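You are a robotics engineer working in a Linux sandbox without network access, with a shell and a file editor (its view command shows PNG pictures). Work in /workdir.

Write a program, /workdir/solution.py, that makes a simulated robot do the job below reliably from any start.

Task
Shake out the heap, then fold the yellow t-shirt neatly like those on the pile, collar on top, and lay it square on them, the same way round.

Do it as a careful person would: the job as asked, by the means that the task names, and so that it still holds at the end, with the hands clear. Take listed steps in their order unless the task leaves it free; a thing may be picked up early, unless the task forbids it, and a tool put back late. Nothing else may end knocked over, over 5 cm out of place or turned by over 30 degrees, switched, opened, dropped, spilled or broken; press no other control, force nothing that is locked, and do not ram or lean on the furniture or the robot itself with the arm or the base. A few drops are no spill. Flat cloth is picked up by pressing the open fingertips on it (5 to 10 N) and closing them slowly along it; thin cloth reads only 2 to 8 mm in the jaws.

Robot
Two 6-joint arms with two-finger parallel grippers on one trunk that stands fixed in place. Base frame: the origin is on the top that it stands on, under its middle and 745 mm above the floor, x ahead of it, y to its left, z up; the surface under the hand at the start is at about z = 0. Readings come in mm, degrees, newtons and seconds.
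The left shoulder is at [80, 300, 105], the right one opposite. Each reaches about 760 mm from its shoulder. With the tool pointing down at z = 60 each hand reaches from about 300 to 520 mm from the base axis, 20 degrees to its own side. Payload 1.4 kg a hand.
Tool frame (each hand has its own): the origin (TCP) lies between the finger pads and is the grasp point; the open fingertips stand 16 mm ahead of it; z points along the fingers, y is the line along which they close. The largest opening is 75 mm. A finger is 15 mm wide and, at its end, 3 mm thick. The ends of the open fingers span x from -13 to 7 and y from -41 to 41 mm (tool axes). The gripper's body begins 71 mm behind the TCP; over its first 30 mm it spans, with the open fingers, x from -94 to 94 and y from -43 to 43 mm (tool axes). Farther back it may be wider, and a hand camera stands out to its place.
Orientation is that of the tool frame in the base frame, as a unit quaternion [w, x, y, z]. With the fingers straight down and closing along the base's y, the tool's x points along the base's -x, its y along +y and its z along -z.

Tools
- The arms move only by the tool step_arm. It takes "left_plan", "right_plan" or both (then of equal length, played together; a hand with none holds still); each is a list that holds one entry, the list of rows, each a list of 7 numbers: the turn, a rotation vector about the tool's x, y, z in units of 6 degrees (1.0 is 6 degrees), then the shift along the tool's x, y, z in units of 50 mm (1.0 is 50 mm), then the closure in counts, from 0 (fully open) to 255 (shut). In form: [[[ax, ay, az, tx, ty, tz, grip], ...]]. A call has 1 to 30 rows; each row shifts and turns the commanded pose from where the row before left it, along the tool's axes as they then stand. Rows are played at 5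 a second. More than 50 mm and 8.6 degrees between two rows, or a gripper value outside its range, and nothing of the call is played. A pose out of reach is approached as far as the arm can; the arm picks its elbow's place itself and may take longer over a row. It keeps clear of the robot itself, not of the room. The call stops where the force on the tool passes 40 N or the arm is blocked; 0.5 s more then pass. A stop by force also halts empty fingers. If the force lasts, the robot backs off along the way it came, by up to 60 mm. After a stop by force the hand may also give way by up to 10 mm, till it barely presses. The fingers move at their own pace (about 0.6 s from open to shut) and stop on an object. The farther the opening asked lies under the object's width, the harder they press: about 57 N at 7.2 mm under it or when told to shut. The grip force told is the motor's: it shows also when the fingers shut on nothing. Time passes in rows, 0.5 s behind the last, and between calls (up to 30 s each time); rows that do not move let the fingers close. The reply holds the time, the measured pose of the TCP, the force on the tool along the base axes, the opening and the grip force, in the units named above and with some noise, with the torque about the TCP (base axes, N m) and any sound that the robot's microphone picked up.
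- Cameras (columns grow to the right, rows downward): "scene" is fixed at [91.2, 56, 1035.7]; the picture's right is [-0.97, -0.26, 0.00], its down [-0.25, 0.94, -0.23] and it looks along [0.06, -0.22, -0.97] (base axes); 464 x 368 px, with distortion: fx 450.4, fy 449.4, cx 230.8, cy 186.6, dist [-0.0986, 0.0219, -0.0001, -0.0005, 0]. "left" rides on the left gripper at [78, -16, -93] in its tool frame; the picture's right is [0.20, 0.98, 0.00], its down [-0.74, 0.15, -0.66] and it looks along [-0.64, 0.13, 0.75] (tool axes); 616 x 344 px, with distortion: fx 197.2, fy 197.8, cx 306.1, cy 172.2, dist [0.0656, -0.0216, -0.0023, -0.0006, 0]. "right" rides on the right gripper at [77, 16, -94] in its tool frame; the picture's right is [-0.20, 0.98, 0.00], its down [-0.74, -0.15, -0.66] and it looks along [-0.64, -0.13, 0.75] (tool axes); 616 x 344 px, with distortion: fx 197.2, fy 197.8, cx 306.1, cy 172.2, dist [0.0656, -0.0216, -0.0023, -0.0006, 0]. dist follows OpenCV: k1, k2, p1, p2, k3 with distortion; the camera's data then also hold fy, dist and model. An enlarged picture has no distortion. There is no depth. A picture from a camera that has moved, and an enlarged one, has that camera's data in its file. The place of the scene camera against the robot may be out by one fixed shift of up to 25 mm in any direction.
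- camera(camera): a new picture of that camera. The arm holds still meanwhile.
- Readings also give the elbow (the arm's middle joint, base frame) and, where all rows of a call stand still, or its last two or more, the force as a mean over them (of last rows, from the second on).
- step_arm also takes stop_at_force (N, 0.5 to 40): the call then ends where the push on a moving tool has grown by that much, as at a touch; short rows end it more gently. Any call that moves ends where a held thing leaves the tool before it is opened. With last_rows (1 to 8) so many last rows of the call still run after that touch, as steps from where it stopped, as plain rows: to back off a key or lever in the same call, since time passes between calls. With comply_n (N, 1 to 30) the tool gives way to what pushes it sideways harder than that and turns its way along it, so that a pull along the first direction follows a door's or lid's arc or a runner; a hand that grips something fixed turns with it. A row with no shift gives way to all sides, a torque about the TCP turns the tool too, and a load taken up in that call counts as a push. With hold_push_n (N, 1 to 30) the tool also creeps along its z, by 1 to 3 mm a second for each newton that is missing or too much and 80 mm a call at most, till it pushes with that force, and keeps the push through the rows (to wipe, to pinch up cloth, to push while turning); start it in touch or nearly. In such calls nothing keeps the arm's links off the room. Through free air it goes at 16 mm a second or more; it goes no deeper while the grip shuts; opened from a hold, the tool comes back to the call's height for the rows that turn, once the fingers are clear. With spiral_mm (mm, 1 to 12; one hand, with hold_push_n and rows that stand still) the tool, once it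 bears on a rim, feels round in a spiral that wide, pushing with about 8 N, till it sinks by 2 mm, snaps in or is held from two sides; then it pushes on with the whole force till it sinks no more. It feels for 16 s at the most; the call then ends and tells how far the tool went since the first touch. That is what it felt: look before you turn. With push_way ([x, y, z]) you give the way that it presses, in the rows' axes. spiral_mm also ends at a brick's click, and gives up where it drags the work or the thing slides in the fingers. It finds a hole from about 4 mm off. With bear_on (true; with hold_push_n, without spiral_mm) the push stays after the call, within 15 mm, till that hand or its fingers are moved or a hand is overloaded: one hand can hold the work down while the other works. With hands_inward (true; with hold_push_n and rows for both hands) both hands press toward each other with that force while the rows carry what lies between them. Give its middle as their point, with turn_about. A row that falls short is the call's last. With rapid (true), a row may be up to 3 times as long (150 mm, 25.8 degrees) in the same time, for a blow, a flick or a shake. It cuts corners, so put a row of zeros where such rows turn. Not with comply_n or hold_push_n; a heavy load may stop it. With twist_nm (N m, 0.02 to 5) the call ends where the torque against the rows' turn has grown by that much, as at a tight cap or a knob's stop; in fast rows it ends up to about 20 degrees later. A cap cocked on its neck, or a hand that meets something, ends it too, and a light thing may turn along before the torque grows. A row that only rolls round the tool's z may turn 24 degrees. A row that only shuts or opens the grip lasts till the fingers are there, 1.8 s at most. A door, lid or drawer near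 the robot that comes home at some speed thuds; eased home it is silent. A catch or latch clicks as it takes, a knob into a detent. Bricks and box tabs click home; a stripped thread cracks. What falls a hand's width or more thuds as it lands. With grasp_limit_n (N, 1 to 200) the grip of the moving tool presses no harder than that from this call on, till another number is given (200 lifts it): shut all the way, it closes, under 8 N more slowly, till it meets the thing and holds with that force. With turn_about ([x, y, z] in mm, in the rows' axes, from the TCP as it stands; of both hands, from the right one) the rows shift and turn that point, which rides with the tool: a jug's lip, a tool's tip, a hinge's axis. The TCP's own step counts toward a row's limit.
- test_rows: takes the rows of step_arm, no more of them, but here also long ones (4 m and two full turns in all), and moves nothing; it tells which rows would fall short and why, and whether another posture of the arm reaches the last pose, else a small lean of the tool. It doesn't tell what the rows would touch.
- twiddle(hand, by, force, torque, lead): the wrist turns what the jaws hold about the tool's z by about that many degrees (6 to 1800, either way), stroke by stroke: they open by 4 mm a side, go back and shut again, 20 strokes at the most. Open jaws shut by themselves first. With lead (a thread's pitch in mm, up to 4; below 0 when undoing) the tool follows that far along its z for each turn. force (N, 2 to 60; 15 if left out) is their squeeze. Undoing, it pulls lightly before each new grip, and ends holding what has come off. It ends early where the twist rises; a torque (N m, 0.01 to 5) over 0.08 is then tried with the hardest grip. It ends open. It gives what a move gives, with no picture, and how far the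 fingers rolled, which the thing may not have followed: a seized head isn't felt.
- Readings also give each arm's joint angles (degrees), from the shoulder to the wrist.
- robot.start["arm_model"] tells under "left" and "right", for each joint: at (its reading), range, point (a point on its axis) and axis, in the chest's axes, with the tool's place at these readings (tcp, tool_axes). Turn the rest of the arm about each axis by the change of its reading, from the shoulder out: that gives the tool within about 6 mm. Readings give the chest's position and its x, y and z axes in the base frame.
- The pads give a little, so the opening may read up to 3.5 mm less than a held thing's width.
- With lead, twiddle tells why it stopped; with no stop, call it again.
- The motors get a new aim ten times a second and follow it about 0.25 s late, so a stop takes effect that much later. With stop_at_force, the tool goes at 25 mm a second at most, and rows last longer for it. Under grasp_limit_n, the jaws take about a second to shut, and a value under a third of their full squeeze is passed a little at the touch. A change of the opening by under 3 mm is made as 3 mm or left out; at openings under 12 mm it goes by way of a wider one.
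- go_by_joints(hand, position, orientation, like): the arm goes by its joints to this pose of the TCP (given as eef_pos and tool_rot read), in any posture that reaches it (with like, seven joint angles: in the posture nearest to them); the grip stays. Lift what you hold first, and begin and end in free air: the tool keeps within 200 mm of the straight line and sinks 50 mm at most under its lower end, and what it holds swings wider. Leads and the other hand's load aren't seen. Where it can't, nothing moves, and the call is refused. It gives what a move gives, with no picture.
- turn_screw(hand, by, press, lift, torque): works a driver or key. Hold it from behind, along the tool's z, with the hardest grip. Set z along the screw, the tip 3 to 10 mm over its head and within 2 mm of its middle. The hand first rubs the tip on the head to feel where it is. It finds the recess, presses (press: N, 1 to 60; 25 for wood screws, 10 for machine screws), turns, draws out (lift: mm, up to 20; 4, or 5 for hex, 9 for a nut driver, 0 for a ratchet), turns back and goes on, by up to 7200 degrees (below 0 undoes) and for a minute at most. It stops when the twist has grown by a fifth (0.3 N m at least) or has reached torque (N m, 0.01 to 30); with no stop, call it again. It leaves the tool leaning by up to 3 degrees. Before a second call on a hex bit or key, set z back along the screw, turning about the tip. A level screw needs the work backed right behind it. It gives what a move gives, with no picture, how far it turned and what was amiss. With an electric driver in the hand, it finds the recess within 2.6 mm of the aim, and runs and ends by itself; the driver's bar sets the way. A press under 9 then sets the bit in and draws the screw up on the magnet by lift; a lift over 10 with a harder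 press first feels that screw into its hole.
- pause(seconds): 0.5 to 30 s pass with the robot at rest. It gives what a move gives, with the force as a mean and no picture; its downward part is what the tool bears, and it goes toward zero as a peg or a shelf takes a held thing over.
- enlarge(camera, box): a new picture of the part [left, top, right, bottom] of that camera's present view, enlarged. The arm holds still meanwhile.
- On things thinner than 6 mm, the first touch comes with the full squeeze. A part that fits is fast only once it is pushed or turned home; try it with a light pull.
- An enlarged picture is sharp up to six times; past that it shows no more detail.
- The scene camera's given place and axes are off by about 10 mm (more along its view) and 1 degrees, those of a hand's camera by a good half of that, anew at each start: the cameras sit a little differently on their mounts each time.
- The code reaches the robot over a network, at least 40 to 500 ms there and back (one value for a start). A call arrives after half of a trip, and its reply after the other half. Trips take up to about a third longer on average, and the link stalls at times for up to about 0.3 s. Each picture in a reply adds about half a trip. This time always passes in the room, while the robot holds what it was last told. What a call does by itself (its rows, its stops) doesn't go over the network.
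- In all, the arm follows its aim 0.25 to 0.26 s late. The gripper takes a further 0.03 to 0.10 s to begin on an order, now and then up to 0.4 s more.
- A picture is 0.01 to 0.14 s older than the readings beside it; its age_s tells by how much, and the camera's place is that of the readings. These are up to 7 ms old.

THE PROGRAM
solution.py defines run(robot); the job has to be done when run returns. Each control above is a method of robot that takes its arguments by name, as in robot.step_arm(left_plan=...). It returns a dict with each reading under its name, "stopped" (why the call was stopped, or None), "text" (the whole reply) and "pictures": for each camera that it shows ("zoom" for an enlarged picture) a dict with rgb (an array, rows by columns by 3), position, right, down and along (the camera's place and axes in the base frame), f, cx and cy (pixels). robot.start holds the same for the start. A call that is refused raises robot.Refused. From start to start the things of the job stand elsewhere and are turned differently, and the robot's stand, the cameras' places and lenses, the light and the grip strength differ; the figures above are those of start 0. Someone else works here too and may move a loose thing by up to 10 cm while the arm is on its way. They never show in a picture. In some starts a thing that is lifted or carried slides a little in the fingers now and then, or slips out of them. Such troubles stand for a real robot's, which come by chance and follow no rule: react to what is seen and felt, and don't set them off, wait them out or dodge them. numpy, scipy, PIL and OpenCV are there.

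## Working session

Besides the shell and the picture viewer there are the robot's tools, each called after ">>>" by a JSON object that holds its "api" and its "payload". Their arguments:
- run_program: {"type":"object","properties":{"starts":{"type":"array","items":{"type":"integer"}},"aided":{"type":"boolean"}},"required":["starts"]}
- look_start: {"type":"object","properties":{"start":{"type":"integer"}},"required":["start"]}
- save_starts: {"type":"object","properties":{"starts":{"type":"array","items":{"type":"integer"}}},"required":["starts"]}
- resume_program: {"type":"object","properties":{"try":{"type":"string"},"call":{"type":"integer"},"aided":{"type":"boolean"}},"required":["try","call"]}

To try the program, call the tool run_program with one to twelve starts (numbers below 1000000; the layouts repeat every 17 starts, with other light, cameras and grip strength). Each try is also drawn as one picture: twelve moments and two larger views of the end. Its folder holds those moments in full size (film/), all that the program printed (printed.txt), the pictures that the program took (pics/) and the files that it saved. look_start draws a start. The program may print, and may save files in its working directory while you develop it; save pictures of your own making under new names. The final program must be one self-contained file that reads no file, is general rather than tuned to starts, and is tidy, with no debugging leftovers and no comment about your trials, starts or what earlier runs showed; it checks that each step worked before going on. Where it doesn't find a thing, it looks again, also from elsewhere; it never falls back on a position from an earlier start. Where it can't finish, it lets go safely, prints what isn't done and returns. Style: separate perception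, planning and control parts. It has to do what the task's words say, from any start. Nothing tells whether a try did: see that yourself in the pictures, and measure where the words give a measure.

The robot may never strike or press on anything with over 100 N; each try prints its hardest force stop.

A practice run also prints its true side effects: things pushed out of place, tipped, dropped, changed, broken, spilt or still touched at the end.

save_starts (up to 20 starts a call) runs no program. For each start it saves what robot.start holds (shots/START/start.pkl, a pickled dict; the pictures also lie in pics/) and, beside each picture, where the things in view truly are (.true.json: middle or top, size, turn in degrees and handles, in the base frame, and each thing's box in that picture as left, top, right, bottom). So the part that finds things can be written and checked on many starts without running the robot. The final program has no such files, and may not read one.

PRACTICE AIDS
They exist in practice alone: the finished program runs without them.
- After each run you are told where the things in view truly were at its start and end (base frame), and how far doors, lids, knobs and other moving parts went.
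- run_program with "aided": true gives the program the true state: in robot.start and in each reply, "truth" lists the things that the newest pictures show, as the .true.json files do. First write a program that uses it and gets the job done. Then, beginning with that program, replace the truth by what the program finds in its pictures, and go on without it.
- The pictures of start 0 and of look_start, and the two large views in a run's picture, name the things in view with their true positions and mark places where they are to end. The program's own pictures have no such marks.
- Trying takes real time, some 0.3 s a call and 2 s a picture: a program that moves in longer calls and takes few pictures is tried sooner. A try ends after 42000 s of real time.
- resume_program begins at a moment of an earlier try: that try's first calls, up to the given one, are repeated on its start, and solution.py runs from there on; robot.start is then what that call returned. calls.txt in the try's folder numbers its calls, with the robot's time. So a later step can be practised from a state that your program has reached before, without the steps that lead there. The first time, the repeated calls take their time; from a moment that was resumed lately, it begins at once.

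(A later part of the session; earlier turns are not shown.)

```bash
cd /workdir; sed -n 1,360p src/i_plans.py
```

```text
from c_reach import *
from g_shirt import *
# =============================================================================
# Planning: grips, and the courses along which the cloth is carried
# =============================================================================
# A move is (grip, course); a course lists the fingertips' x, y and z and how far the cloth has been turned.

CORNER_INSET, OVERHANG, STROKE_ROOM, RELEASE_LEAN, TAUT, HEADWAY, PACKET_TWIST = 21.0, 15.0, 25.0, 45.0, 23.0, 35.0, 36.0
# Row by row as the fingers shut, the shares that are left of a grip's opening, sweep and roll.
CLOSING = np.array([(1, 1, 1), (0.85, 0.6, 0.4), (0.62, 0.35, 0.2), (0.4, 0.15, 0.05), (0.18, 0.03, 0), (0, 0.01, 0), (0, 0, 0)])
ARC = np.array([(0.08, 0.3), (0.3, 0.62), (0.5, 0.7), (0.7, 0.6), (0.92, 0.22), (1.0, 0.0)])


class Bite(NamedTuple):
    """How far in an edge is gripped, how far the hand dips for it, and the least that its layers read in the jaws."""
    depth: float
    dip: float
    gap: float


CORNER, HEM, FLANK, PACKET = Bite(26, 1.5, 2.15), Bite(21, 1.5, 1.7), Bite(22, 2.0, 1.3), Bite(37, 8.5, 4.5)
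DOUBLE_HEM, DOUBLE_FLANK = Bite(34, 6.0, 2.9), Bite(30, 4.5, 2.9)


class Hold(NamedTuple):
    """The hands' span on the folded shirt, and how far the hand may turn on the side that was folded first and on the other.

    A hand that pinches aslant shifts the two halves against each other, but it spares the other hand a lean that would pleat them.
    """
    span: float
    first: float
    other: float
    other_least: float = -27.0


ASLANT_HOLDS = [Hold(124, 9, 27, 27), Hold(131, 9, 27, 27)]
HOLDS = [Hold(124, 9, 9), Hold(124, 9, 18), Hold(131, 9, 9), Hold(120, 9, 9), Hold(120, 9, 18), Hold(131, 9, 18), Hold(124, 9, 27),
         Hold(124, 18, 18), Hold(135, 18, 18), Hold(135, 27, 27), Hold(150, 45, 45)]


class Grip:
    """A pinch whose fingertips come down on both sides of `point` and meet there."""
    sweep, dip, roll, skid, gap, twist = 0.0, 0.0, 0.0, 0.0, EMPTY_GAP, 180.0

    def __init__(self, point, outward, opening=42.0, slack=(-45, 45), z=0.0):
        self.point, self.outward, self.opening, self.slack, self.z = np.asarray(point, float), unit(outward), opening, slack, z

    def spins(self, hand):
        heading = bearing(self.point - foot(hand))
        return [heading + wrap(bearing(self.outward) + quarter - heading) for quarter in (90, -90)]

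    def sense(self, spin):
        return np.sign(direction(spin + 90) @ self.outward)

    def choices(self, cell, hand, spin):
        sense = self.sense(spin)
        return cell.choices(hand, at_height(self.point, self.z), spin, self.slack, [-sense * (self.dip + self.roll)],
                            stroke=(sense * self.sweep, sense * self.roll))

    def widening(self, closed):
        """How much farther the fingers must open to pass the edge when the pinch ends in this pose."""
        return obliquity(closed[3] - bearing(self.outward) - 90) if self.sweep else 1.0

    def width(self, closed):
        return min(self.opening * self.widening(closed), OPEN)

    def closing(self, closed, more_dip=0.0):
        """The poses from where the open fingers come down to where they are shut."""
        sense, sweep = self.sense(closed[3]), self.sweep * self.widening(closed)
        cants = (self.dip + more_dip + self.roll * (1 - CLOSING[:, 2:])) / self.widening(closed)
        poses = stroked(np.tile(closed, (len(CLOSING), 1)), sense * sweep * CLOSING[:, 1:2], sense * (self.dip + self.roll - cants))
        poses[:, :2] -= self.skid * (closed[4:] @ direction(closed[3])) * direction(closed[3])
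        return poses + sweep * np.radians(cants[0]) * CLOSING[:, :1] * UP


class Scoop(Grip):
    """A grip that takes all layers at an edge: one finger holds them down, the other sweeps in along the table.

    The hand dips towards the sweeping finger, and rolls farther that way as friction bends the wrist back.
    """
    roll, run_up = 6.0, 11.0

    def __init__(self, edge, outward, bite, slack=(-36, 36)):
        super().__init__(edge - bite.depth * unit(outward), outward, bite.depth + self.run_up, slack)
        self.sweep, self.dip, self.gap = self.opening / 2, bite.dip, bite.gap


class SlantScoop(Scoop):
    """A scoop that meets its edge aslant, and so must allow for the mm that the fingertips skid for each degree of tilt."""
    run_up, skid = 17.0, 0.25


def by_hand(grips):
    return dict(zip(SIDE, sorted(grips, key=lambda grip: -grip.point[1])))


def sleeve_grips(cloth, frame):
    """A pair of grips, if the shirt is that wide, level with the print: held any higher, its hem would land off the table."""
    u, v = frame.local(cloth.outline).T
    reach = {side: (side * v[abs(u - FLOWER[0]) < 4]).max(initial=0) for side in (1, -1)}
    if min(reach.values()) < HALF_WIDTH - 15:
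        return []
    return [by_hand(Grip(frame.place([FLOWER[0], side * (far - 11)]), frame.way([0, side])) for side, far in reach.items())]


def tip_grips(cloth, skirt, askew):
    """Pairs of grips at the tips of the outline, the likeliest to be the cuffs first.

    On a heap those are the outermost sharp tips, other than the collar, which juts out most boldly. A shirt that was held
    `askew`, by a cuff and the opposite corner of the hem, lies with its other cuff farthest ahead.
    """
    tips = cloth.tips(45)
    if len(tips) < 2:
        raise Setback("the shirt shows no tips to hold it by")
    sharp = np.array([point for point, _, _ in tips[:max(sum(share < 0.345 for _, _, share in tips), 2)]])
    doubt = 40 * (np.linalg.norm(sharp - (cloth.tips(70) or tips)[0][0], axis=1) < 70)
    wanted = sharp[[(sharp[:, 1] - doubt).argmax(), (sharp[:, 1] + doubt).argmin()]]
    if skirt:
        wanted = skirt.place(CUFF * [[1, 1], [1, -1]])
    elif askew:
        far = max((point for point, _, _ in tips), key=lambda point: point[0])
        wanted = [far, max(wanted, key=lambda point: np.linalg.norm(point - far))]
    pairs = [pair for pair in itertools.combinations(tips, 2) if np.linalg.norm(pair[0][0] - pair[1][0]) > 120]
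    pairs.sort(key=lambda pair: cdist(wanted, [pair[0][0], pair[1][0]]).min(1).sum())
    grips = [by_hand(Grip(point - 11 * outward, outward) for point, outward, _ in pair) for pair in pairs[:5]]
    return sleeve_grips(cloth, skirt) + grips if skirt else grips


def corner_grip(cloth, frame, side, slack):
    """A grip at a corner of the hem; `slack` is how far the hand may turn towards and away from the flank."""
    corner, down, aside = frame.place([0, side * HALF_WIDTH]), frame.way([-1, 0]), frame.way([0, side])
    near = [tip for tip, _, _ in cloth.tips(25) if np.linalg.norm(tip - corner) < 28]
    corner = near[0] if near else cloth.edge(corner, unit(down + aside))
    flank = cloth.edge(corner - 22 * down, aside, 3.0)
    return Scoop(cloth.edge(flank - 12 * aside, down, 3.0), down, CORNER, side * np.array(slack))


def hem_grips(cloth, frame, slack):
    return dict(zip(SIDE, (corner_grip(cloth, frame, side, slack) for side in ((1, -1) if abs(frame.heading) < 120 else (-1, 1)))))


def flank_grips(cloth, frame, side):
    """Grips at both ends of a flank: at the hem and under the sleeve."""
    outward = frame.way([0, side])
    edge = cloth.edge(frame.place([225, side * HALF_WIDTH]), outward, 4.0, 30.0)
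    return corner_grip(cloth, frame, side, (45, -45)), Scoop(edge, outward, CORNER._replace(gap=HEM.gap), (-45, 45))


def fold_line_grips(cloth, frame, side, inset):
    """Grips at the hem and at the shoulder, on the line along which that side is folded."""
    up = frame.way([1, 0])
    hem = cloth.edge(frame.place([0, side * (HEM_FOLD - 7)]), -up, 3.0)
    shoulder = cloth.edge(frame.place([407, side * (SIDE_FOLD - 4)]), up, 3.0)
    return Scoop(hem, -up, HEM), Grip(shoulder - inset * up, frame.way([-0.35, side]))


def fold_edge_grips(cloth, frame, side, slack):
    """Grips at both ends of a side's fold; the hands may turn by `slack`."""
    outward, hem = frame.way([0, side]), frame.local(cloth.edge(frame.place([0, side * (HEM_FOLD - 20)]), frame.way([-1, 0])))[0]
    edges = [cloth.edge(frame.place([u, side * fold_line(u)]), outward, 5.0, 30.0) for u in (hem + 13, 380)]
    return by_hand(Scoop(edge, outward, DOUBLE_FLANK, (-slack, slack)) for edge in edges)


def crosswise(frame):
    return abs(frame.heading) > 45


def fold_over(grip, target, z):
    """The move that carries a grip over the line halfway to its target."""
    share, rise = ARC.T[:, :, None]
    way = target - grip.point
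    return grip, np.hstack([grip.point + share * way, rise * np.linalg.norm(way) / 2 + grip.z + share * (z - grip.z), 0 * share])


def side_fold(cloth, frame, side, first):
    """The moves that fold in what lies beyond one side's fold line, at the sleeve and nearest to the hem.

    A bunched sleeve is carried farther, since it lengthens on the way. The upper flap lies loose, so it is drawn tighter.
    """
    (u, v), outward, moves = (frame.local(cloth.outline) * [1, side]).T, frame.way([0, side]), []
    beyond = v - fold_line(u)
    aims = ((-7, 0), (-7, 15)) if crosswise(frame) else ((0, 0), (6, -1) if side == first else (2, -10))
    for upper in (True, False):
        zone = u > CROSS_FOLD + 15 if upper else u < CROSS_FOLD - 45
        overhang = beyond[zone].max(initial=0)
        if overhang > OVERHANG + 13 * (not upper):
            tip = u[zone & (beyond > overhang - min(40, 0.4 * overhang))]
            at = min((tip.min() + tip.max()) / 2, np.inf if upper else tip.min() + 22)
            edge = cloth.edge(frame.place([at, side * (fold_line(at) + overhang)]), outward)
            grip = Scoop(edge, outward, FLANK._replace(depth=np.clip(0.35 * overhang, FLANK.depth, 27)))
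            held, (wider, ahead) = frame.local(grip.point), aims[upper]
            bunched = upper * np.interp(overhang, [60, 90, 150], [0, 10, 0])
            line = min(fold_line(at) + wider - bunched, side * held[1] - 14)
            moves.append(fold_over(grip, frame.place([held[0] + ahead, 2 * side * line - held[1]]), 13.0))
    return moves


def flanks(cloth, frame, u):
    """The v of both edges of a shirt whose sides are folded in."""
    edges = frame.local([cloth.edge(frame.place([u, side * fold_line(u)]), frame.way([0, side])) for side in (1, -1)])
    return np.clip(abs(edges[:, 1]), fold_line(u) - 10, fold_line(u) + 14) * [1, -1]


def end_grip(frame, edge, bite, most, least=-27.0):
    """A grip on one side of the folded shirt's lower end; the hand turns by `least` to `most` to make room for the other."""
    return Scoop(edge, frame.way([-1, 0]), bite, -np.sign(frame.local(edge)[1]) * np.array([least, most]))


def flank_grip(cloth, frame, side):
    """A grip near the hem that sweeps in aslant over the folded flank; on the robot's side the hand leans, and needs more depth."""
    outward = frame.way([0, side])
    u, inset, depth = (19, 11, 36) if outward[0] < -0.7 else (22, 0, DOUBLE_FLANK.depth)
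    edge = cloth.edge(frame.place([u, side * HEM_FOLD]), outward, 4.0, 30.0) - inset * outward
    return SlantScoop(edge, frame.way([-1, side]), DOUBLE_FLANK._replace(depth=depth), side * np.array([9, -18]))


def cross_folds(cloth, frame, first):
    """Pairs of moves that lay the hem over to the shoulders and draw it taut, the best for the shirt's heading first.

    They aim towards the side that was folded `first`, since the hem springs towards the other one, whose flap lies loose.
    """
    edges = flanks(cloth, frame, 35.0)
    places = edges - [CORNER_INSET, -CORNER_INSET]
    at_hem = [end_grip(frame, cloth.edge(frame.place([0, v]), frame.way([-1, 0])), DOUBLE_HEM, 63) for v in places]
    options = [(at_hem, 425.0, 6.0), ([flank_grip(cloth, frame, side) for side in (1, -1)], 412.0, 13.0)]
    options[1] = options[1][:2] + (V.get('aside', 13.0),)  # DEV
    for grips, hem, aside in options[::-1 if crosswise(frame) else 1]:
        held = frame.local([grip.point for grip in grips])
        yield [fold_over(grip, frame.place([hem - u, v - edges.mean() + 4 * side + first * aside]), 17.0)
               for grip, (u, v), side in zip(grips, held, (1, -1))]


def swing(frame, first):
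    """How far the folded shirt swings round, and drifts aside, while it is laid on the pile, since its two flaps are unlike."""
    return first * np.array((3.0, -3.0) if crosswise(frame) else (0.0, -4.0))


def holds_for(frame):
    """Ways to hold the folded shirt, best first."""
    return ASLANT_HOLDS + HOLDS if crosswise(frame) else HOLDS


def stacking(cloth, frame, first, pile, hold):
    """The moves that lift the folded shirt by its fold and lay it on the pile, its other face up."""
    middle = flanks(cloth, frame, CROSS_FOLD + 25).mean()
    places = first * (hold.span / 2 * np.array([1, -1]) + (-3 if crosswise(frame) else 3))
    fold = frame.local([cloth.edge(frame.place([CROSS_FOLD, middle + v]), frame.way([-1, 0])) for v in places])[:, 0].mean()
    held = fold + PACKET.depth
    drop, end = LENGTH - held, held + (CROSS_FOLD - fold) / 2 - (7 if crosswise(frame) else 4)
    skew, drift = swing(frame, first)
    aim = Frame(pile.place([end, -drift]), pile.heading - skew)
    turn = wrap(aim.heading + 180 - frame.heading)
    lift = [(*frame.place([held + ahead, middle]), z, 0) for ahead, z in ((8, 35), (55, 125), (80, PILE_TOP + drop + HEADWAY))]
    lay = [(*aim.place([ahead, 0]), PILE_TOP + z, turn)
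           for ahead, z in ((drop + 30, drop + HEADWAY), (drop + 26, drop - 38), (0.63 * drop, 0.52 * drop), (50, 50), (0, 18))]
    course = np.vstack([lift, np.linspace(lift[-1], lay[0], 5)[1:-1], lay])
    spreads = np.r_[1.0, np.full(len(course) - 1, 1 + TAUT / hold.span)]
    aside = np.pad(spreads * direction(frame.heading + course[:, 3] + 90), ((0, 2), (0, 0))).T
    turns = ([hold.first], [hold.other, hold.other_least])
    grips = [end_grip(frame, frame.place([fold, middle + v]), PACKET, *limits) for v, limits in zip(places, turns)]
    for grip in grips:
        grip.twist = max(PACKET_TWIST, hold.other + 9)
    return [(grip, course + v * aside) for grip, v in zip(grips, places)]


def sequence(*stages):
    return {hand: [stage[hand] for stage in stages] for hand in stages[0]}


def pinches(cell, now, grips):
    """For each way round of the hands, the poses in which they can make their grips, as (cost, poses), cheapest first."""
    ways = [[(hand, grip.choices(cell, hand, spin)) for spin in grip.spins(hand)] for hand, grip in grips.items()]
    return [cell.matches(dict(choices), now) for choices in itertools.product(*ways)]


def approach(cell, now, poses, height=135.0):
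    """Legs that bring the hands to a little above these poses."""
    for rise in (60, 40):
        up = cell.rows({**now, **poses}, {hand: [p + rise * UP] for hand, p in poses.items()}, (), 80, 20)
        legs = up and cell.route(now, {hand: up[hand][-1] for hand in poses}, height)
        if legs:
            return legs
    raise NoWay(f"no clear path for the {' and '.join(poses)} hand")


def along_course(hand, closed, end, course):
    """Poses along a course, changing evenly from the one at the pinch to the one at its end."""
    travel = np.cumsum(np.linalg.norm(np.diff(np.vstack([closed[:3], course[:, :3]]), axis=0), axis=1))
    total, poses = course[-1, 3], []
    for (*point, turn), share in zip(course[:-1], travel / travel[-1]):
        heading = bearing(point[:2] - foot(hand))
        spin = (1 - share) * (closed[3] + turn) + share * (end[3] + turn - total)
        lean = (1 - share) * turned(closed[4:], turn) + share * turned(end[4:], turn - total)
        poses.append([*point, np.clip(spin, heading - 104, heading + 104), *lean])
    return np.vstack([on_tips(poses), end])


def leaving(held, way, opening, climb):
    """The poses of a hand that has opened towards one side, has stroked on that way, climbing, and has risen."""
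    closing = tool_axes(held)[:, 1]
    ahead = np.r_[np.sign(closing[:2] @ way) * closing[:2], np.zeros(4)]
    return held + opening * (np.c_[[0.5, 0.96, 1.08]] * ahead + abs(closing[2]) / 2 * UP) + np.c_[[1 + climb / 2, 1.5 + climb, 46]] * UP


def releasing(cell, now, ways, gently):
    """How far each hand opens, the paths on which they do, and the paths of the stroke and the rise, if there is room for them."""
    choices = itertools.product((38 if gently else 48, 34, 20, 8), repeat=len(ways))
    for choice in sorted(choices, key=lambda choice: -sum(choice) - min(choice)):
        openings = dict(zip(ways, choice))
        keys = {hand: leaving(now[hand], way, openings[hand], 10.0 * gently) for hand, way in ways.items()}
        opened = {hand: np.linspace(now[hand], poses[0], 4) for hand, poses in keys.items()}
        paths = cell.worst_strain(now, opened) < 1.3 and cell.rows(
            {**now, **{hand: poses[0] for hand, poses in keys.items()}}, {hand: poses[1:] for hand, poses in keys.items()}, (), 22.0, 20.0)
        if paths:
            return openings, opened, {hand: kept_up(path, max(openings[hand], 30)) for hand, path in paths.items()}
    return openings, opened, None


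def kept_up(path, opening):
    """The path, raised where leaning would bring one of the open fingertips lower than they start."""
    lowest = tips_of(path)[:, 2] - opening / 2 * abs(tool_axes(path)[:, 2, 1])
    return path + np.maximum(lowest[0] - lowest, 0)[:, None] * UP


def corrected(path, grip, course, held):
    """A path that ends where the cloth belongs which is really held, rather than the grip's point."""
    miss, way = np.clip(held - grip.point, -11, 11), unit(course[0, :2] - grip.point)
    shift = np.linspace(miss, turned(miss - 2 * (miss @ way) * way, course[-1, 3]), len(path))
    return path + np.pad(shift, ((0, 0), (0, 4)))


def landings(cell, hand, grip, closed, course):
    """The choices of poses in which to let go at the end of a course: the mirror image of the pinch is best.

    The arm sags as it arrives, so poses cost more in which the gripper's body is close over the table.
    """
    *tip, turn = course[-1]
    back = unit(grip.point - course[0, :2])
    sense, skew = grip.sense(closed[3]), round(2 * wrap(closed[3] - bearing(back) - 90, 180))
    lean = closed[4:] + (RELEASE_LEAN - closed[4:] @ back) * back
    slack = np.clip((min(skew, 0) - 27, max(skew, 0) + 27), skew - grip.twist, skew + grip.twist)
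    pairs, costs = cell.choices(hand, np.array(tip), closed[3] + turn - skew, slack, sense * np.array([48, 34, 18, 0, -18, -36]),
                                turned(lean, turn), (-sense * STROKE_ROOM, 0.0))
    lowest = pairs[:, 0, 2] + (tool_axes(pairs[:, 0])[:, 2] @ BODY_CORNERS.T).min(1) if len(pairs) else 0.0
    return pairs, costs + np.maximum(21 - lowest, 0) / 2


def end_crossed(courses):
    x, y = courses["right"][-1, :2] - courses["left"][-1, :2]
    return y > abs(x)


def carries(cell, now, moves, pace):
    """Ways to make one move, or two at once, best first, as (grips, poses at the pinch, paths, courses) by hand."""
    options = []
    for hands in itertools.permutations(SIDE, len(moves)):
        grips, courses = (dict(zip(hands, part)) for part in zip(*moves))
        if len(hands) > 1 and end_crossed(courses):
            continue
        for found in pinches(cell, now, grips):
```

```bash
cd /workdir; sed -n 360,690p src/i_plans.py
```

```text
        for found in pinches(cell, now, grips):
            for cost, closed in found[:21:20]:
                choices = {hand: landings(cell, hand, grips[hand], closed[hand], courses[hand]) for hand in hands}
                options += [(cost + more, grips, courses, closed, end) for more, end in cell.matches(choices, now)[:1]]
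    for cost, grips, courses, closed, end in sorted(options, key=lambda option: option[0])[:4]:
        keys = {hand: along_course(hand, closed[hand], end[hand], courses[hand]) for hand in grips}
        paths = cell.rows({**now, **closed}, keys, [-1], pace, 15)
        cell.last_cost = cost  # DEV
        if paths:
            yield grips, closed, paths, courses


# =============================================================================
# Planning: holding the shirt up and laying it out
# =============================================================================

HANG_TOPS = ((565.0, 455.0), (600.0, 428.0))
LAY_SHIFTS = ((0, 0), (15, 0), (15, 15), (30, 15), (50, 25), (80, 35))


class Lay(NamedTuple):
    """How cloth that hangs `length` from the hands is laid out; y and slant count towards the pile's side."""
    length: float
    x: float
    y: float
    stroke: float
    slant: float = 0.0
    shakes: int = 0
    sweep: float = 50.0
    pace: float = 55.0
    widest: float = 0.0


BY_CUFFS = Lay(280, 220, 20, stroke=120, shakes=2, pace=70, widest=490)
BY_HEM = Lay(400, 175, 0, stroke=170, slant=5.0)
BY_FLANK = Lay(330, 200, 10, stroke=170)
BY_FOLD_LINE = Lay(222, 243, -12, stroke=150, slant=-3.0, sweep=180)
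BY_FOLD = Lay(200, 248, -10, stroke=170, slant=-3.0, sweep=190)


def holding(hand, xy, z, spin, under_shelf):
    """A pose for holding cloth: the higher and farther out it is, the more the tool leans."""
    heading, radius = bearing(xy - foot(hand)), np.linalg.norm(xy - foot(hand))
    lean = np.interp(z, [0, 140, 330, 460], [np.interp(radius, [160, 280, 520, 650], [-12, 16, 16, 45]), 45, 85, 100])
    if under_shelf:
        heading = np.interp(z, [200, 400], [heading, SIDE[hand] * np.interp(xy[1] * SIDE[hand], [-50, 120], [-15, 20])])
    roll = np.interp(z, [100, 350], [100, 70 if under_shelf else 103])
    return on_tips([*xy, z, heading + np.clip(spin - heading, -roll, roll), *(lean * direction(heading))])


class Hang:
    """Both hands holding the cloth, their fingertips `span` apart; `top` is the x and z to which they raise it."""

    def __init__(self, cell, span, spins, top):
        self.cell, self.span, self.spins, self.top = cell, span, spins, top

    def pair(self, middle, z, turn=0.0):
        return {hand: holding(hand, middle + side * self.span / 2 * direction(90 + turn), z, self.spins[hand] + turn,
                              side != self.cell.open_side) for hand, side in SIDE.items()}

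    def aside(self, widest=0.0):
        """The y of the hands' middle that keeps them from under the shelf."""
        return self.cell.open_side * max(widest / 2 - 118, self.span / 2 - 110)

    def aloft(self, x, z, widest=0.0):
        return self.pair([x, self.aside(widest)], z)

    def laying(self, now, lay):
        """Paths that shake the cloth, lower its edge to the table, and lay it out by drawing the hands back."""
        side, (far, high) = self.cell.open_side, self.top
        shakes = [self.aloft(far + 10, z) for z in (high - 85, high + 5) * lay.shakes]
        for shaking, (more, inward) in itertools.product((shakes, []) if shakes else ([],), LAY_SHIFTS):
            x, stages = lay.x + more, []
            for ahead, z in ((620, np.clip(lay.length + 35, 400, high)), (620, lay.length + 14), (620 - lay.sweep, lay.length - 18),
                             (min(x + 200, 770 - lay.sweep - 0.85 * lay.length), 158), (x + 55, 42), (x, 4)):
                y = lay.y - inward + (ahead - x) * np.tan(np.radians(lay.slant))
                y = max(y, side * self.aside()) if z > 295 else y
                stages.append(self.pair([ahead, side * y], z, side * lay.slant))
            paths = self.cell.rows(now, sequence(*shaking, *stages), (), [120] * len(shaking) + [25, 40, 35] + [lay.pace] * 3, 24)
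            if paths:
                return paths
        raise Setback("no way to lay the shirt down")


def draping(cell, now, hands):
    """Paths that lower hanging cloth over the middle of the table; a single hand draws it out towards its own side."""
    ways = [[(x, None, z), (near, None, 40)] for near in (230, 300, 380) for x, z in ((480, 255), (410, 145))] + [[(430, None, 120)]]
    if len(hands) == 1:
        ways = [[(400, 60, top), (360, -110, top), (340, 120, 130), (340, 250, 6)] for top in (300, 220, 150)] + ways
    for way in ways:
        keys = {hand: [holding(hand, np.array([x, now[hand][1] if y is None else y * SIDE[hand]]), z, now[hand][3],
                               SIDE[hand] != cell.open_side) for x, y, z in way] for hand in hands}
        paths = cell.rows(now, keys, (), 60, 20)
        if paths:
            return paths
    raise NoWay("no way to lay the shirt down")


def lifts(cell, now, grips, widest):
    """Ways to hold the cloth up by two grips, best first, as (grips, poses at the pinch, paths, hang)."""
    between = grips["left"].point - grips["right"].point
    middle, turn = grips["left"].point - between / 2, wrap(90 - bearing(between))
    options = []
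    for found in pinches(cell, now, grips):
        ranked = []
        for cost, closed in found:
            spins = {hand: np.clip(closed[hand][3] + turn, -35 * side - 85, -35 * side + 85) for hand, side in SIDE.items()}
            ranked.append((cost + sum(((spins[hand] - closed[hand][3] - turn) / 60)**2 for hand in SIDE), closed, spins))
        options += sorted(ranked, key=lambda option: option[0])[:25:8]
    for _, closed, spins in sorted(options, key=lambda option: option[0])[:8]:
        raised = {hand: p + 55 * UP for hand, p in closed.items()}
        for top, (x, z) in itertools.product(HANG_TOPS, ((480, 255), (410, 145))):
            hang = Hang(cell, max(np.linalg.norm(between) + (-15 if widest else 10), 180), spins, top)
            places = np.linspace([*middle, 55, -turn], [x, middle[1] / 2, z, -turn / 3], 2 + int(abs(turn) / 40))[1:]
            stages = [hang.pair(place[:2], *place[2:]) for place in places]
            paths = cell.rows(closed, sequence(raised, *stages, hang.aloft(535, 330), hang.aloft(*top, widest)), (), 85, 22)
            if paths:
                yield grips, closed, paths, hang


# =============================================================================
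# Planning: poses for looking and for being seen
# =============================================================================

PILE_RADIUS = 150.0


def park_pose(hand):
    return pose([450.0, 310.0 * SIDE[hand]], 120.0, 0.0, 68.0)


def showing_pose(cell, hand, tip, lean_bearing, camera, other):
    """A pose that shows the fingertips to the camera past the gripper's body, or None."""
    heading = bearing(tip[:2] - foot(hand))
    grid = np.array([(heading + spin, heading + way, size) for spin in range(-90, 91, 30) for way in range(-160, 161, 20)
                     for size in range(30, 81, 8)])
    poses = on_tips(np.c_[np.tile(tip, (len(grid), 1)), grid[:, 0], (grid[:, 2] * direction(grid[:, 1])).T])
    sight = np.einsum("nij,i->nj", tool_axes(poses), unit(camera - tip))
    clear = np.degrees(np.arccos(-sight[:, 2])) > np.where(sight[:, 0] < -0.2, 62, 50)
    lowest = (cell.obstacle(hand, poses)[0][:, 3:8, 2] - BALL_RADII[3:8]).min(1)
    fine = clear & (lowest > tip[2] + 25) & (cell.strain(hand, poses, other) < 0.5)
    fine &= cell.strain(hand, poses - 65 * UP, other) < 0.5
    cost = grid[:, 2] / 20 + abs(grid[:, 1] - heading - lean_bearing) / 50 + abs(grid[:, 0] - heading) / 120
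    return poses[fine][cost[fine].argmin()] if fine.any() else None


def camera_angles(cell, hand, poses, points):
    """For each pose, the lines from the hand's camera to the points, and how far down and aside they lie in its view."""
    sights = points - cell.obstacle(hand, poses)[0][:, None, CAMERA_BALL]
    x, y, z = np.moveaxis(sights @ tool_axes(poses), -1, 0)
    return sights, np.degrees(np.arctan2(0.2 * SIDE[hand] * y - x, z)), np.degrees(np.arctan2(abs(y), np.hypot(x, z)))


def viewing_poses(cell, hand, point, radius, other):
    """Poses in which the hand's camera has a circle in view beyond the fingertips, the steepest view first."""
    heading = bearing(point - foot(hand))
    grid = np.reshape(np.meshgrid(range(-150, 101, 50), range(-150, 151, 50), (170, 230, 290, 350), range(-90, 91, 45),
                                  range(0, 61, 15), range(-30, 31, 15)), (6, -1)).T
    poses = np.c_[point + turned(grid[:, :2], heading), grid[:, 2], heading + grid[:, 3], turned(grid[:, 4:], heading)]
    poses = poses[cell.strain(hand, poses, other) < 0.2]
    sights, down, aside = camera_angles(cell, hand, poses, at_height(point + radius * direction(np.arange(0, 360, 45)).T, PILE_TOP))
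    beyond = np.maximum.reduce([2 * (2 - down), down - 42, aside - 44, 0 * down]).max(1)
    middle = sights.mean(1)
    return poses[np.argsort(np.hypot(*middle[:, :2].T) / -middle[:, 2] + beyond / 8)][:30:3]


def survey_poses(cell, hand, now, points, outward, count):
    """A tour of poses, as unlike as can be, from which the hand's camera looks down on a corner of the shirt's edge."""
    poses = np.random.default_rng(0).uniform([130, -220, 80, -105, -45, -45], [570, 360, 190, 105, 45, 45], (8000, 6))
    poses[:, 1] *= SIDE[hand]
    poses[:, 3] += np.degrees(np.arctan2(*(poses[:, :2] - foot(hand)).T[::-1]))
    poses = poses[cell.strain(hand, poses, cell.obstacle(OTHER[hand], now[OTHER[hand]])) == 0]
    sights, down, aside = camera_angles(cell, hand, poses, points)
    shown = (down > 2) & (down < np.where(aside > 28, 75, 35)) & (aside < 52)
    shown &= np.linalg.norm(sights, axis=-1) < -2.2 * sights[..., 2]
    worth = np.linalg.eigvalsh(np.einsum("np,pi,pj->nij", shown, outward[:, :2], outward[:, :2])) @ [1.0, 0.1]
    poses = poses[np.argsort(-worth)[:np.clip((worth > 12).sum(), 60, 300)]]
    angles = joint_angles(hand, poses[:, :3], tool_axes(poses))[0]
    apart, chosen, tour = cdist(angles, angles), [0], [0]
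    while len(chosen) < count:
        chosen.append(apart[chosen].min(0).argmax())
    while len(tour) < count:
        tour.append(min(set(chosen) - set(tour), key=apart[tour[-1]].item))
    return poses[tour]


# =============================================================================
# Planning: sliding the pile, and tucking in the shirt on it
# =============================================================================

BOARD, GYRATION = np.array([270.0, 220.0]), 115.0
STAND_OFF, PUSH_CANTS, PUSH_LENGTH, PUSH_LAG = 35.0, (21.0, 15.0, 9.0), 190.0, 8.0
TUCK_OPENING, SPRINGBACK = 55.0, 24.0


def pile_places(cloth, frame, first, pile):
    """Places beside the folded shirt to which the pile could be slid, best first; it is turned to spare the hands some turning."""
    side = np.sign(pile.place(FOLDED_MIDDLE)[1] - cloth.centre[1])
    square = pile.heading - wrap(pile.heading, 180)
    handy = square + np.clip(wrap(frame.heading + 180 - square) / 4 - 4, -20, 20) + swing(frame, first)[0]
    heading = pile.heading + np.clip(handy - pile.heading, -32, 24)
    corners = FOLDED_MIDDLE + BOARD / 2 * [[1, 1], [1, -1], [-1, 1], [-1, -1]]
    for turn, ahead, room in itertools.product((0, 15, -15), (0, 30, -30), (15, 50)):
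        x = 400 + 15 * direction(heading)[0] + ahead
        breadth = abs(Frame([x, 0], heading + turn, FOLDED_MIDDLE).place(corners)[:, 1]).max()
        yield Frame([x, side * ((cloth.outline[:, 1] * side).max() + breadth + room)], heading + turn, FOLDED_MIDDLE)


def clearing(cloth, pile, side):
    """Moves to choose from that draw a shirt off the pile, which stands on that side; none if it lies clear of the board."""
    points = np.argwhere(cloth.inside[::15, ::15] > 14) * 15 + MAP_ORIGIN
    beyond = (abs(pile.local(points) - FOLDED_MIDDLE) - BOARD / 2).max(1)
    if not (beyond < 10).any():
        return []
    on_top = sorted(points[beyond < -45], key=lambda point: -side * point[1])[:24:6]
    beside = points[beyond > 45][np.argsort(beyond[beyond > 45])][:24:6]
    grips = [Grip(point, (0, side), slack=(-90, 90), z=z) for part, z in ((on_top, PILE_TOP + 6), (beside, 0.0)) for point in part]
    y = np.clip(pile.place(FOLDED_MIDDLE)[1] - side * 400, -220, 220)
    return [[fold_over(grip, np.array([340, y]), 40.0)] for grip in grips]


def slide_corner(start, goal):
    """Where the pile's middle turns on its way round the front of the arm's foot."""
    ends = [frame.place(FOLDED_MIDDLE) for frame in (start, goal)]
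    outer = max(ends, key=lambda point: abs(point[1]))
    return np.array([np.clip(290.0, outer[0], max(ends[0][0], ends[1][0])), outer[1]])


def gliding(cell, hand, tips, spins, cants):
    """Poses that take the fingertips through these points, one pose a row, in the easiest of several ways.

    Each way has its own list of spins, one for each point, and its own cant.
    """
    options = []
    for way, cant in zip(spins, cants):
        found = [cell.choices(hand, tip, spin, cants=[cant]) for tip, spin in zip(tips, way)]
        if all(len(poses) for poses, _ in found):
            options.append((sum(costs[0] for _, costs in found), np.array([poses[0, 0] for poses, _ in found])))
    if not options:
        raise NoWay("the fingertips cannot make that stroke")
    keys = min(options, key=lambda option: option[0])[1]
    rows = np.r_[0, np.cumsum(spacing({hand: keys}, 15.0, 5.0) + 1e-6)]
    ticks = np.r_[0.0, 0.08, 0.16, 0.28, 0.5, np.linspace(min(1, rows[-1]), rows[-1], 1 + int(rows[-1]))]
    return resample(keys, np.interp(ticks, rows, range(len(keys))))


def dragging(cell, hand, start, goal):
    """Poses that press on the pile's middle and take it from one frame to another."""
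    first, corner, last = start.place(FOLDED_MIDDLE), slide_corner(start, goal), goal.place(FOLDED_MIDDLE)
    travel = np.r_[0, np.cumsum(np.linalg.norm(np.diff([first, corner, last], axis=0), axis=1) + 1e-6)]
    shares = np.linspace(0, 1, 2 + int(travel[-1] / 45))
    points = resample(np.array([first, corner, last]), np.interp(shares * travel[-1], travel, range(3)))
    spins = bearing(points.mean(0) - foot(hand)) + np.c_[-60:61:30] + (shares - 0.5) * wrap(goal.heading - start.heading)
    return gliding(cell, hand, at_height(points, PILE_TOP), spins, np.zeros(5))


def heading_after(heading, lever, shift):
    """The board's heading once a fingertip at that lever from its middle has pushed it by `shift`."""
    for _ in range(12):
        heading += np.degrees(turned(lever, heading + 90) @ shift / 12 / (GYRATION**2 + lever @ lever))
    return heading


def passes_foot(start, goal):
    """Whether the board keeps off the plate of the arm's foot on the straight way between two frames."""
    first, last = start.place(FOLDED_MIDDLE), goal.place(FOLDED_MIDDLE)
    corners = [(96.0, y * np.sign(last[1])) for y in (200, 300, 400)]
    frames = [Frame(first + share * (last - first), start.heading + share * wrap(goal.heading - start.heading))
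              for share in np.linspace(0, 0.9, 19)]
    room = [(abs(frame.local(corners)) - BOARD / 2).max(1).min() for frame in frames]
    return min(room) > min(22, room[0] - 2)


def waypoint(pile, home):
    """The frame to which the pile is pushed next: its home, or a place ahead of that on the way round the arm's foot.

    The board is turned so that the edge which is pushed faces about where it goes. A push sideways is aimed a little
    nearer than home, since it veers ahead, and the hands cannot push the board back from there.
    """
    here, there = pile.place(FOLDED_MIDDLE), home.place(FOLDED_MIDDLE)
    if abs(here[1]) > abs(there[1]) - 40 or passes_foot(pile, home):
        slant = wrap(bearing(there - here) - home.heading, 90)
        turn = np.sign(slant) * np.clip(abs(slant) - 12, 0, 10)
        return Frame(there - [18 * abs(unit(there - here)[1]), 0], home.heading + turn, FOLDED_MIDDLE)
    places = there + np.c_[30:260:10] * [1, 0]
    goals = [Frame(place, home.heading + np.clip(wrap(bearing(place - here) - 90 - home.heading, 180), -17, 17), FOLDED_MIDDLE)
             for place in places]
    return next((goal for goal in goals if passes_foot(pile, goal)), goals[-1])


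def push_strokes(pile, target):
    """Pushes on the board's edge towards a frame, best first, as the fingertips' points and headings, and the frame reached."""
    way = pile.local(target.place(FOLDED_MIDDLE)) - FOLDED_MIDDLE
    nearest = 90 * round(bearing(way) / 90)
    for side, slant in itertools.product((nearest, nearest + 90 * np.sign(bearing(way) - nearest)), (25, 10)):
        inward, course = direction(side), direction(np.clip(bearing(way), side - slant, side + slant))
        length = way @ course / max(np.ceil(way @ course / PUSH_LENGTH), 1)
        if unit(way) @ course < 0.65:
            continue
        middle, turn = pile.place(FOLDED_MIDDLE + length * course), np.clip(wrap(target.heading - pile.heading), -length / 9, length / 9)
        goal, edge = Frame(middle, pile.heading + turn, FOLDED_MIDDLE), abs(BOARD @ direction(side + 90)) / 2 - 32
        contacts = FOLDED_MIDDLE - inward * BOARD / 2 + np.c_[-edge:edge:5] * direction(side + 90)
        ends = [heading_after(pile.heading, contact - FOLDED_MIDDLE, goal.place(contact) - pile.place(contact)) for contact in contacts]
        errors = abs(np.array(ends) - goal.heading)
        for k in np.argsort(errors)[:(errors < errors.min() + 14).sum():3]:
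            end = Frame(middle, ends[k], FOLDED_MIDDLE)
            stroke = np.linspace(pile.place(contacts[k]), end.place(contacts[k] + PUSH_LAG * inward), 4)
            yield (np.vstack([pile.place(contacts[k] - STAND_OFF * inward), stroke]),
                   side + np.r_[pile.heading, np.linspace(pile.heading, end.heading, 4)], end)


def pushes(cell, hands, strokes):
    """The pushes that a hand can make with its fingertips ahead of its body, as (hand, poses, direction, frame reached)."""
    for (points, headings, end), cant, hand in itertools.product(strokes, PUSH_CANTS, hands):
        arm = bearing(points.mean(0) - foot(hand))
        spins = [headings - headings[2] + arm + wrap(headings[2] + quarter - arm) for quarter in (-90, 90)]
        with contextlib.suppress(NoWay):
            yield hand, gliding(cell, hand, at_height(points, 0.0), spins, (cant, -cant)), direction(headings[-1]), end


def tucks(cell, pile, side, u, line, excess):
    """Strokes of both open fingers side by side that take a drooping bulge back over the pile, as (hand, poses)."""
    stroke = np.array([(line + excess + 22, -8), (FOLDED_SIZE[1] / 2 + 6, 2), (line - SPRINGBACK, 3)])
    tips = np.c_[pile.place(np.c_[np.full(3, u), side * stroke[:, 0]]), PILE_TOP + stroke[:, 1]]
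    for hand in sorted(SIDE, key=lambda hand: -SIDE[hand] * tips[0, 1]):
        arm = bearing(tips[1, :2] - foot(hand))
        spins = [np.full(3, arm + wrap(pile.heading + quarter - arm)) for quarter in (-90, 90)]
        with contextlib.suppress(NoWay):
            yield hand, gliding(cell, hand, tips, spins, (0.0, 0.0))
```

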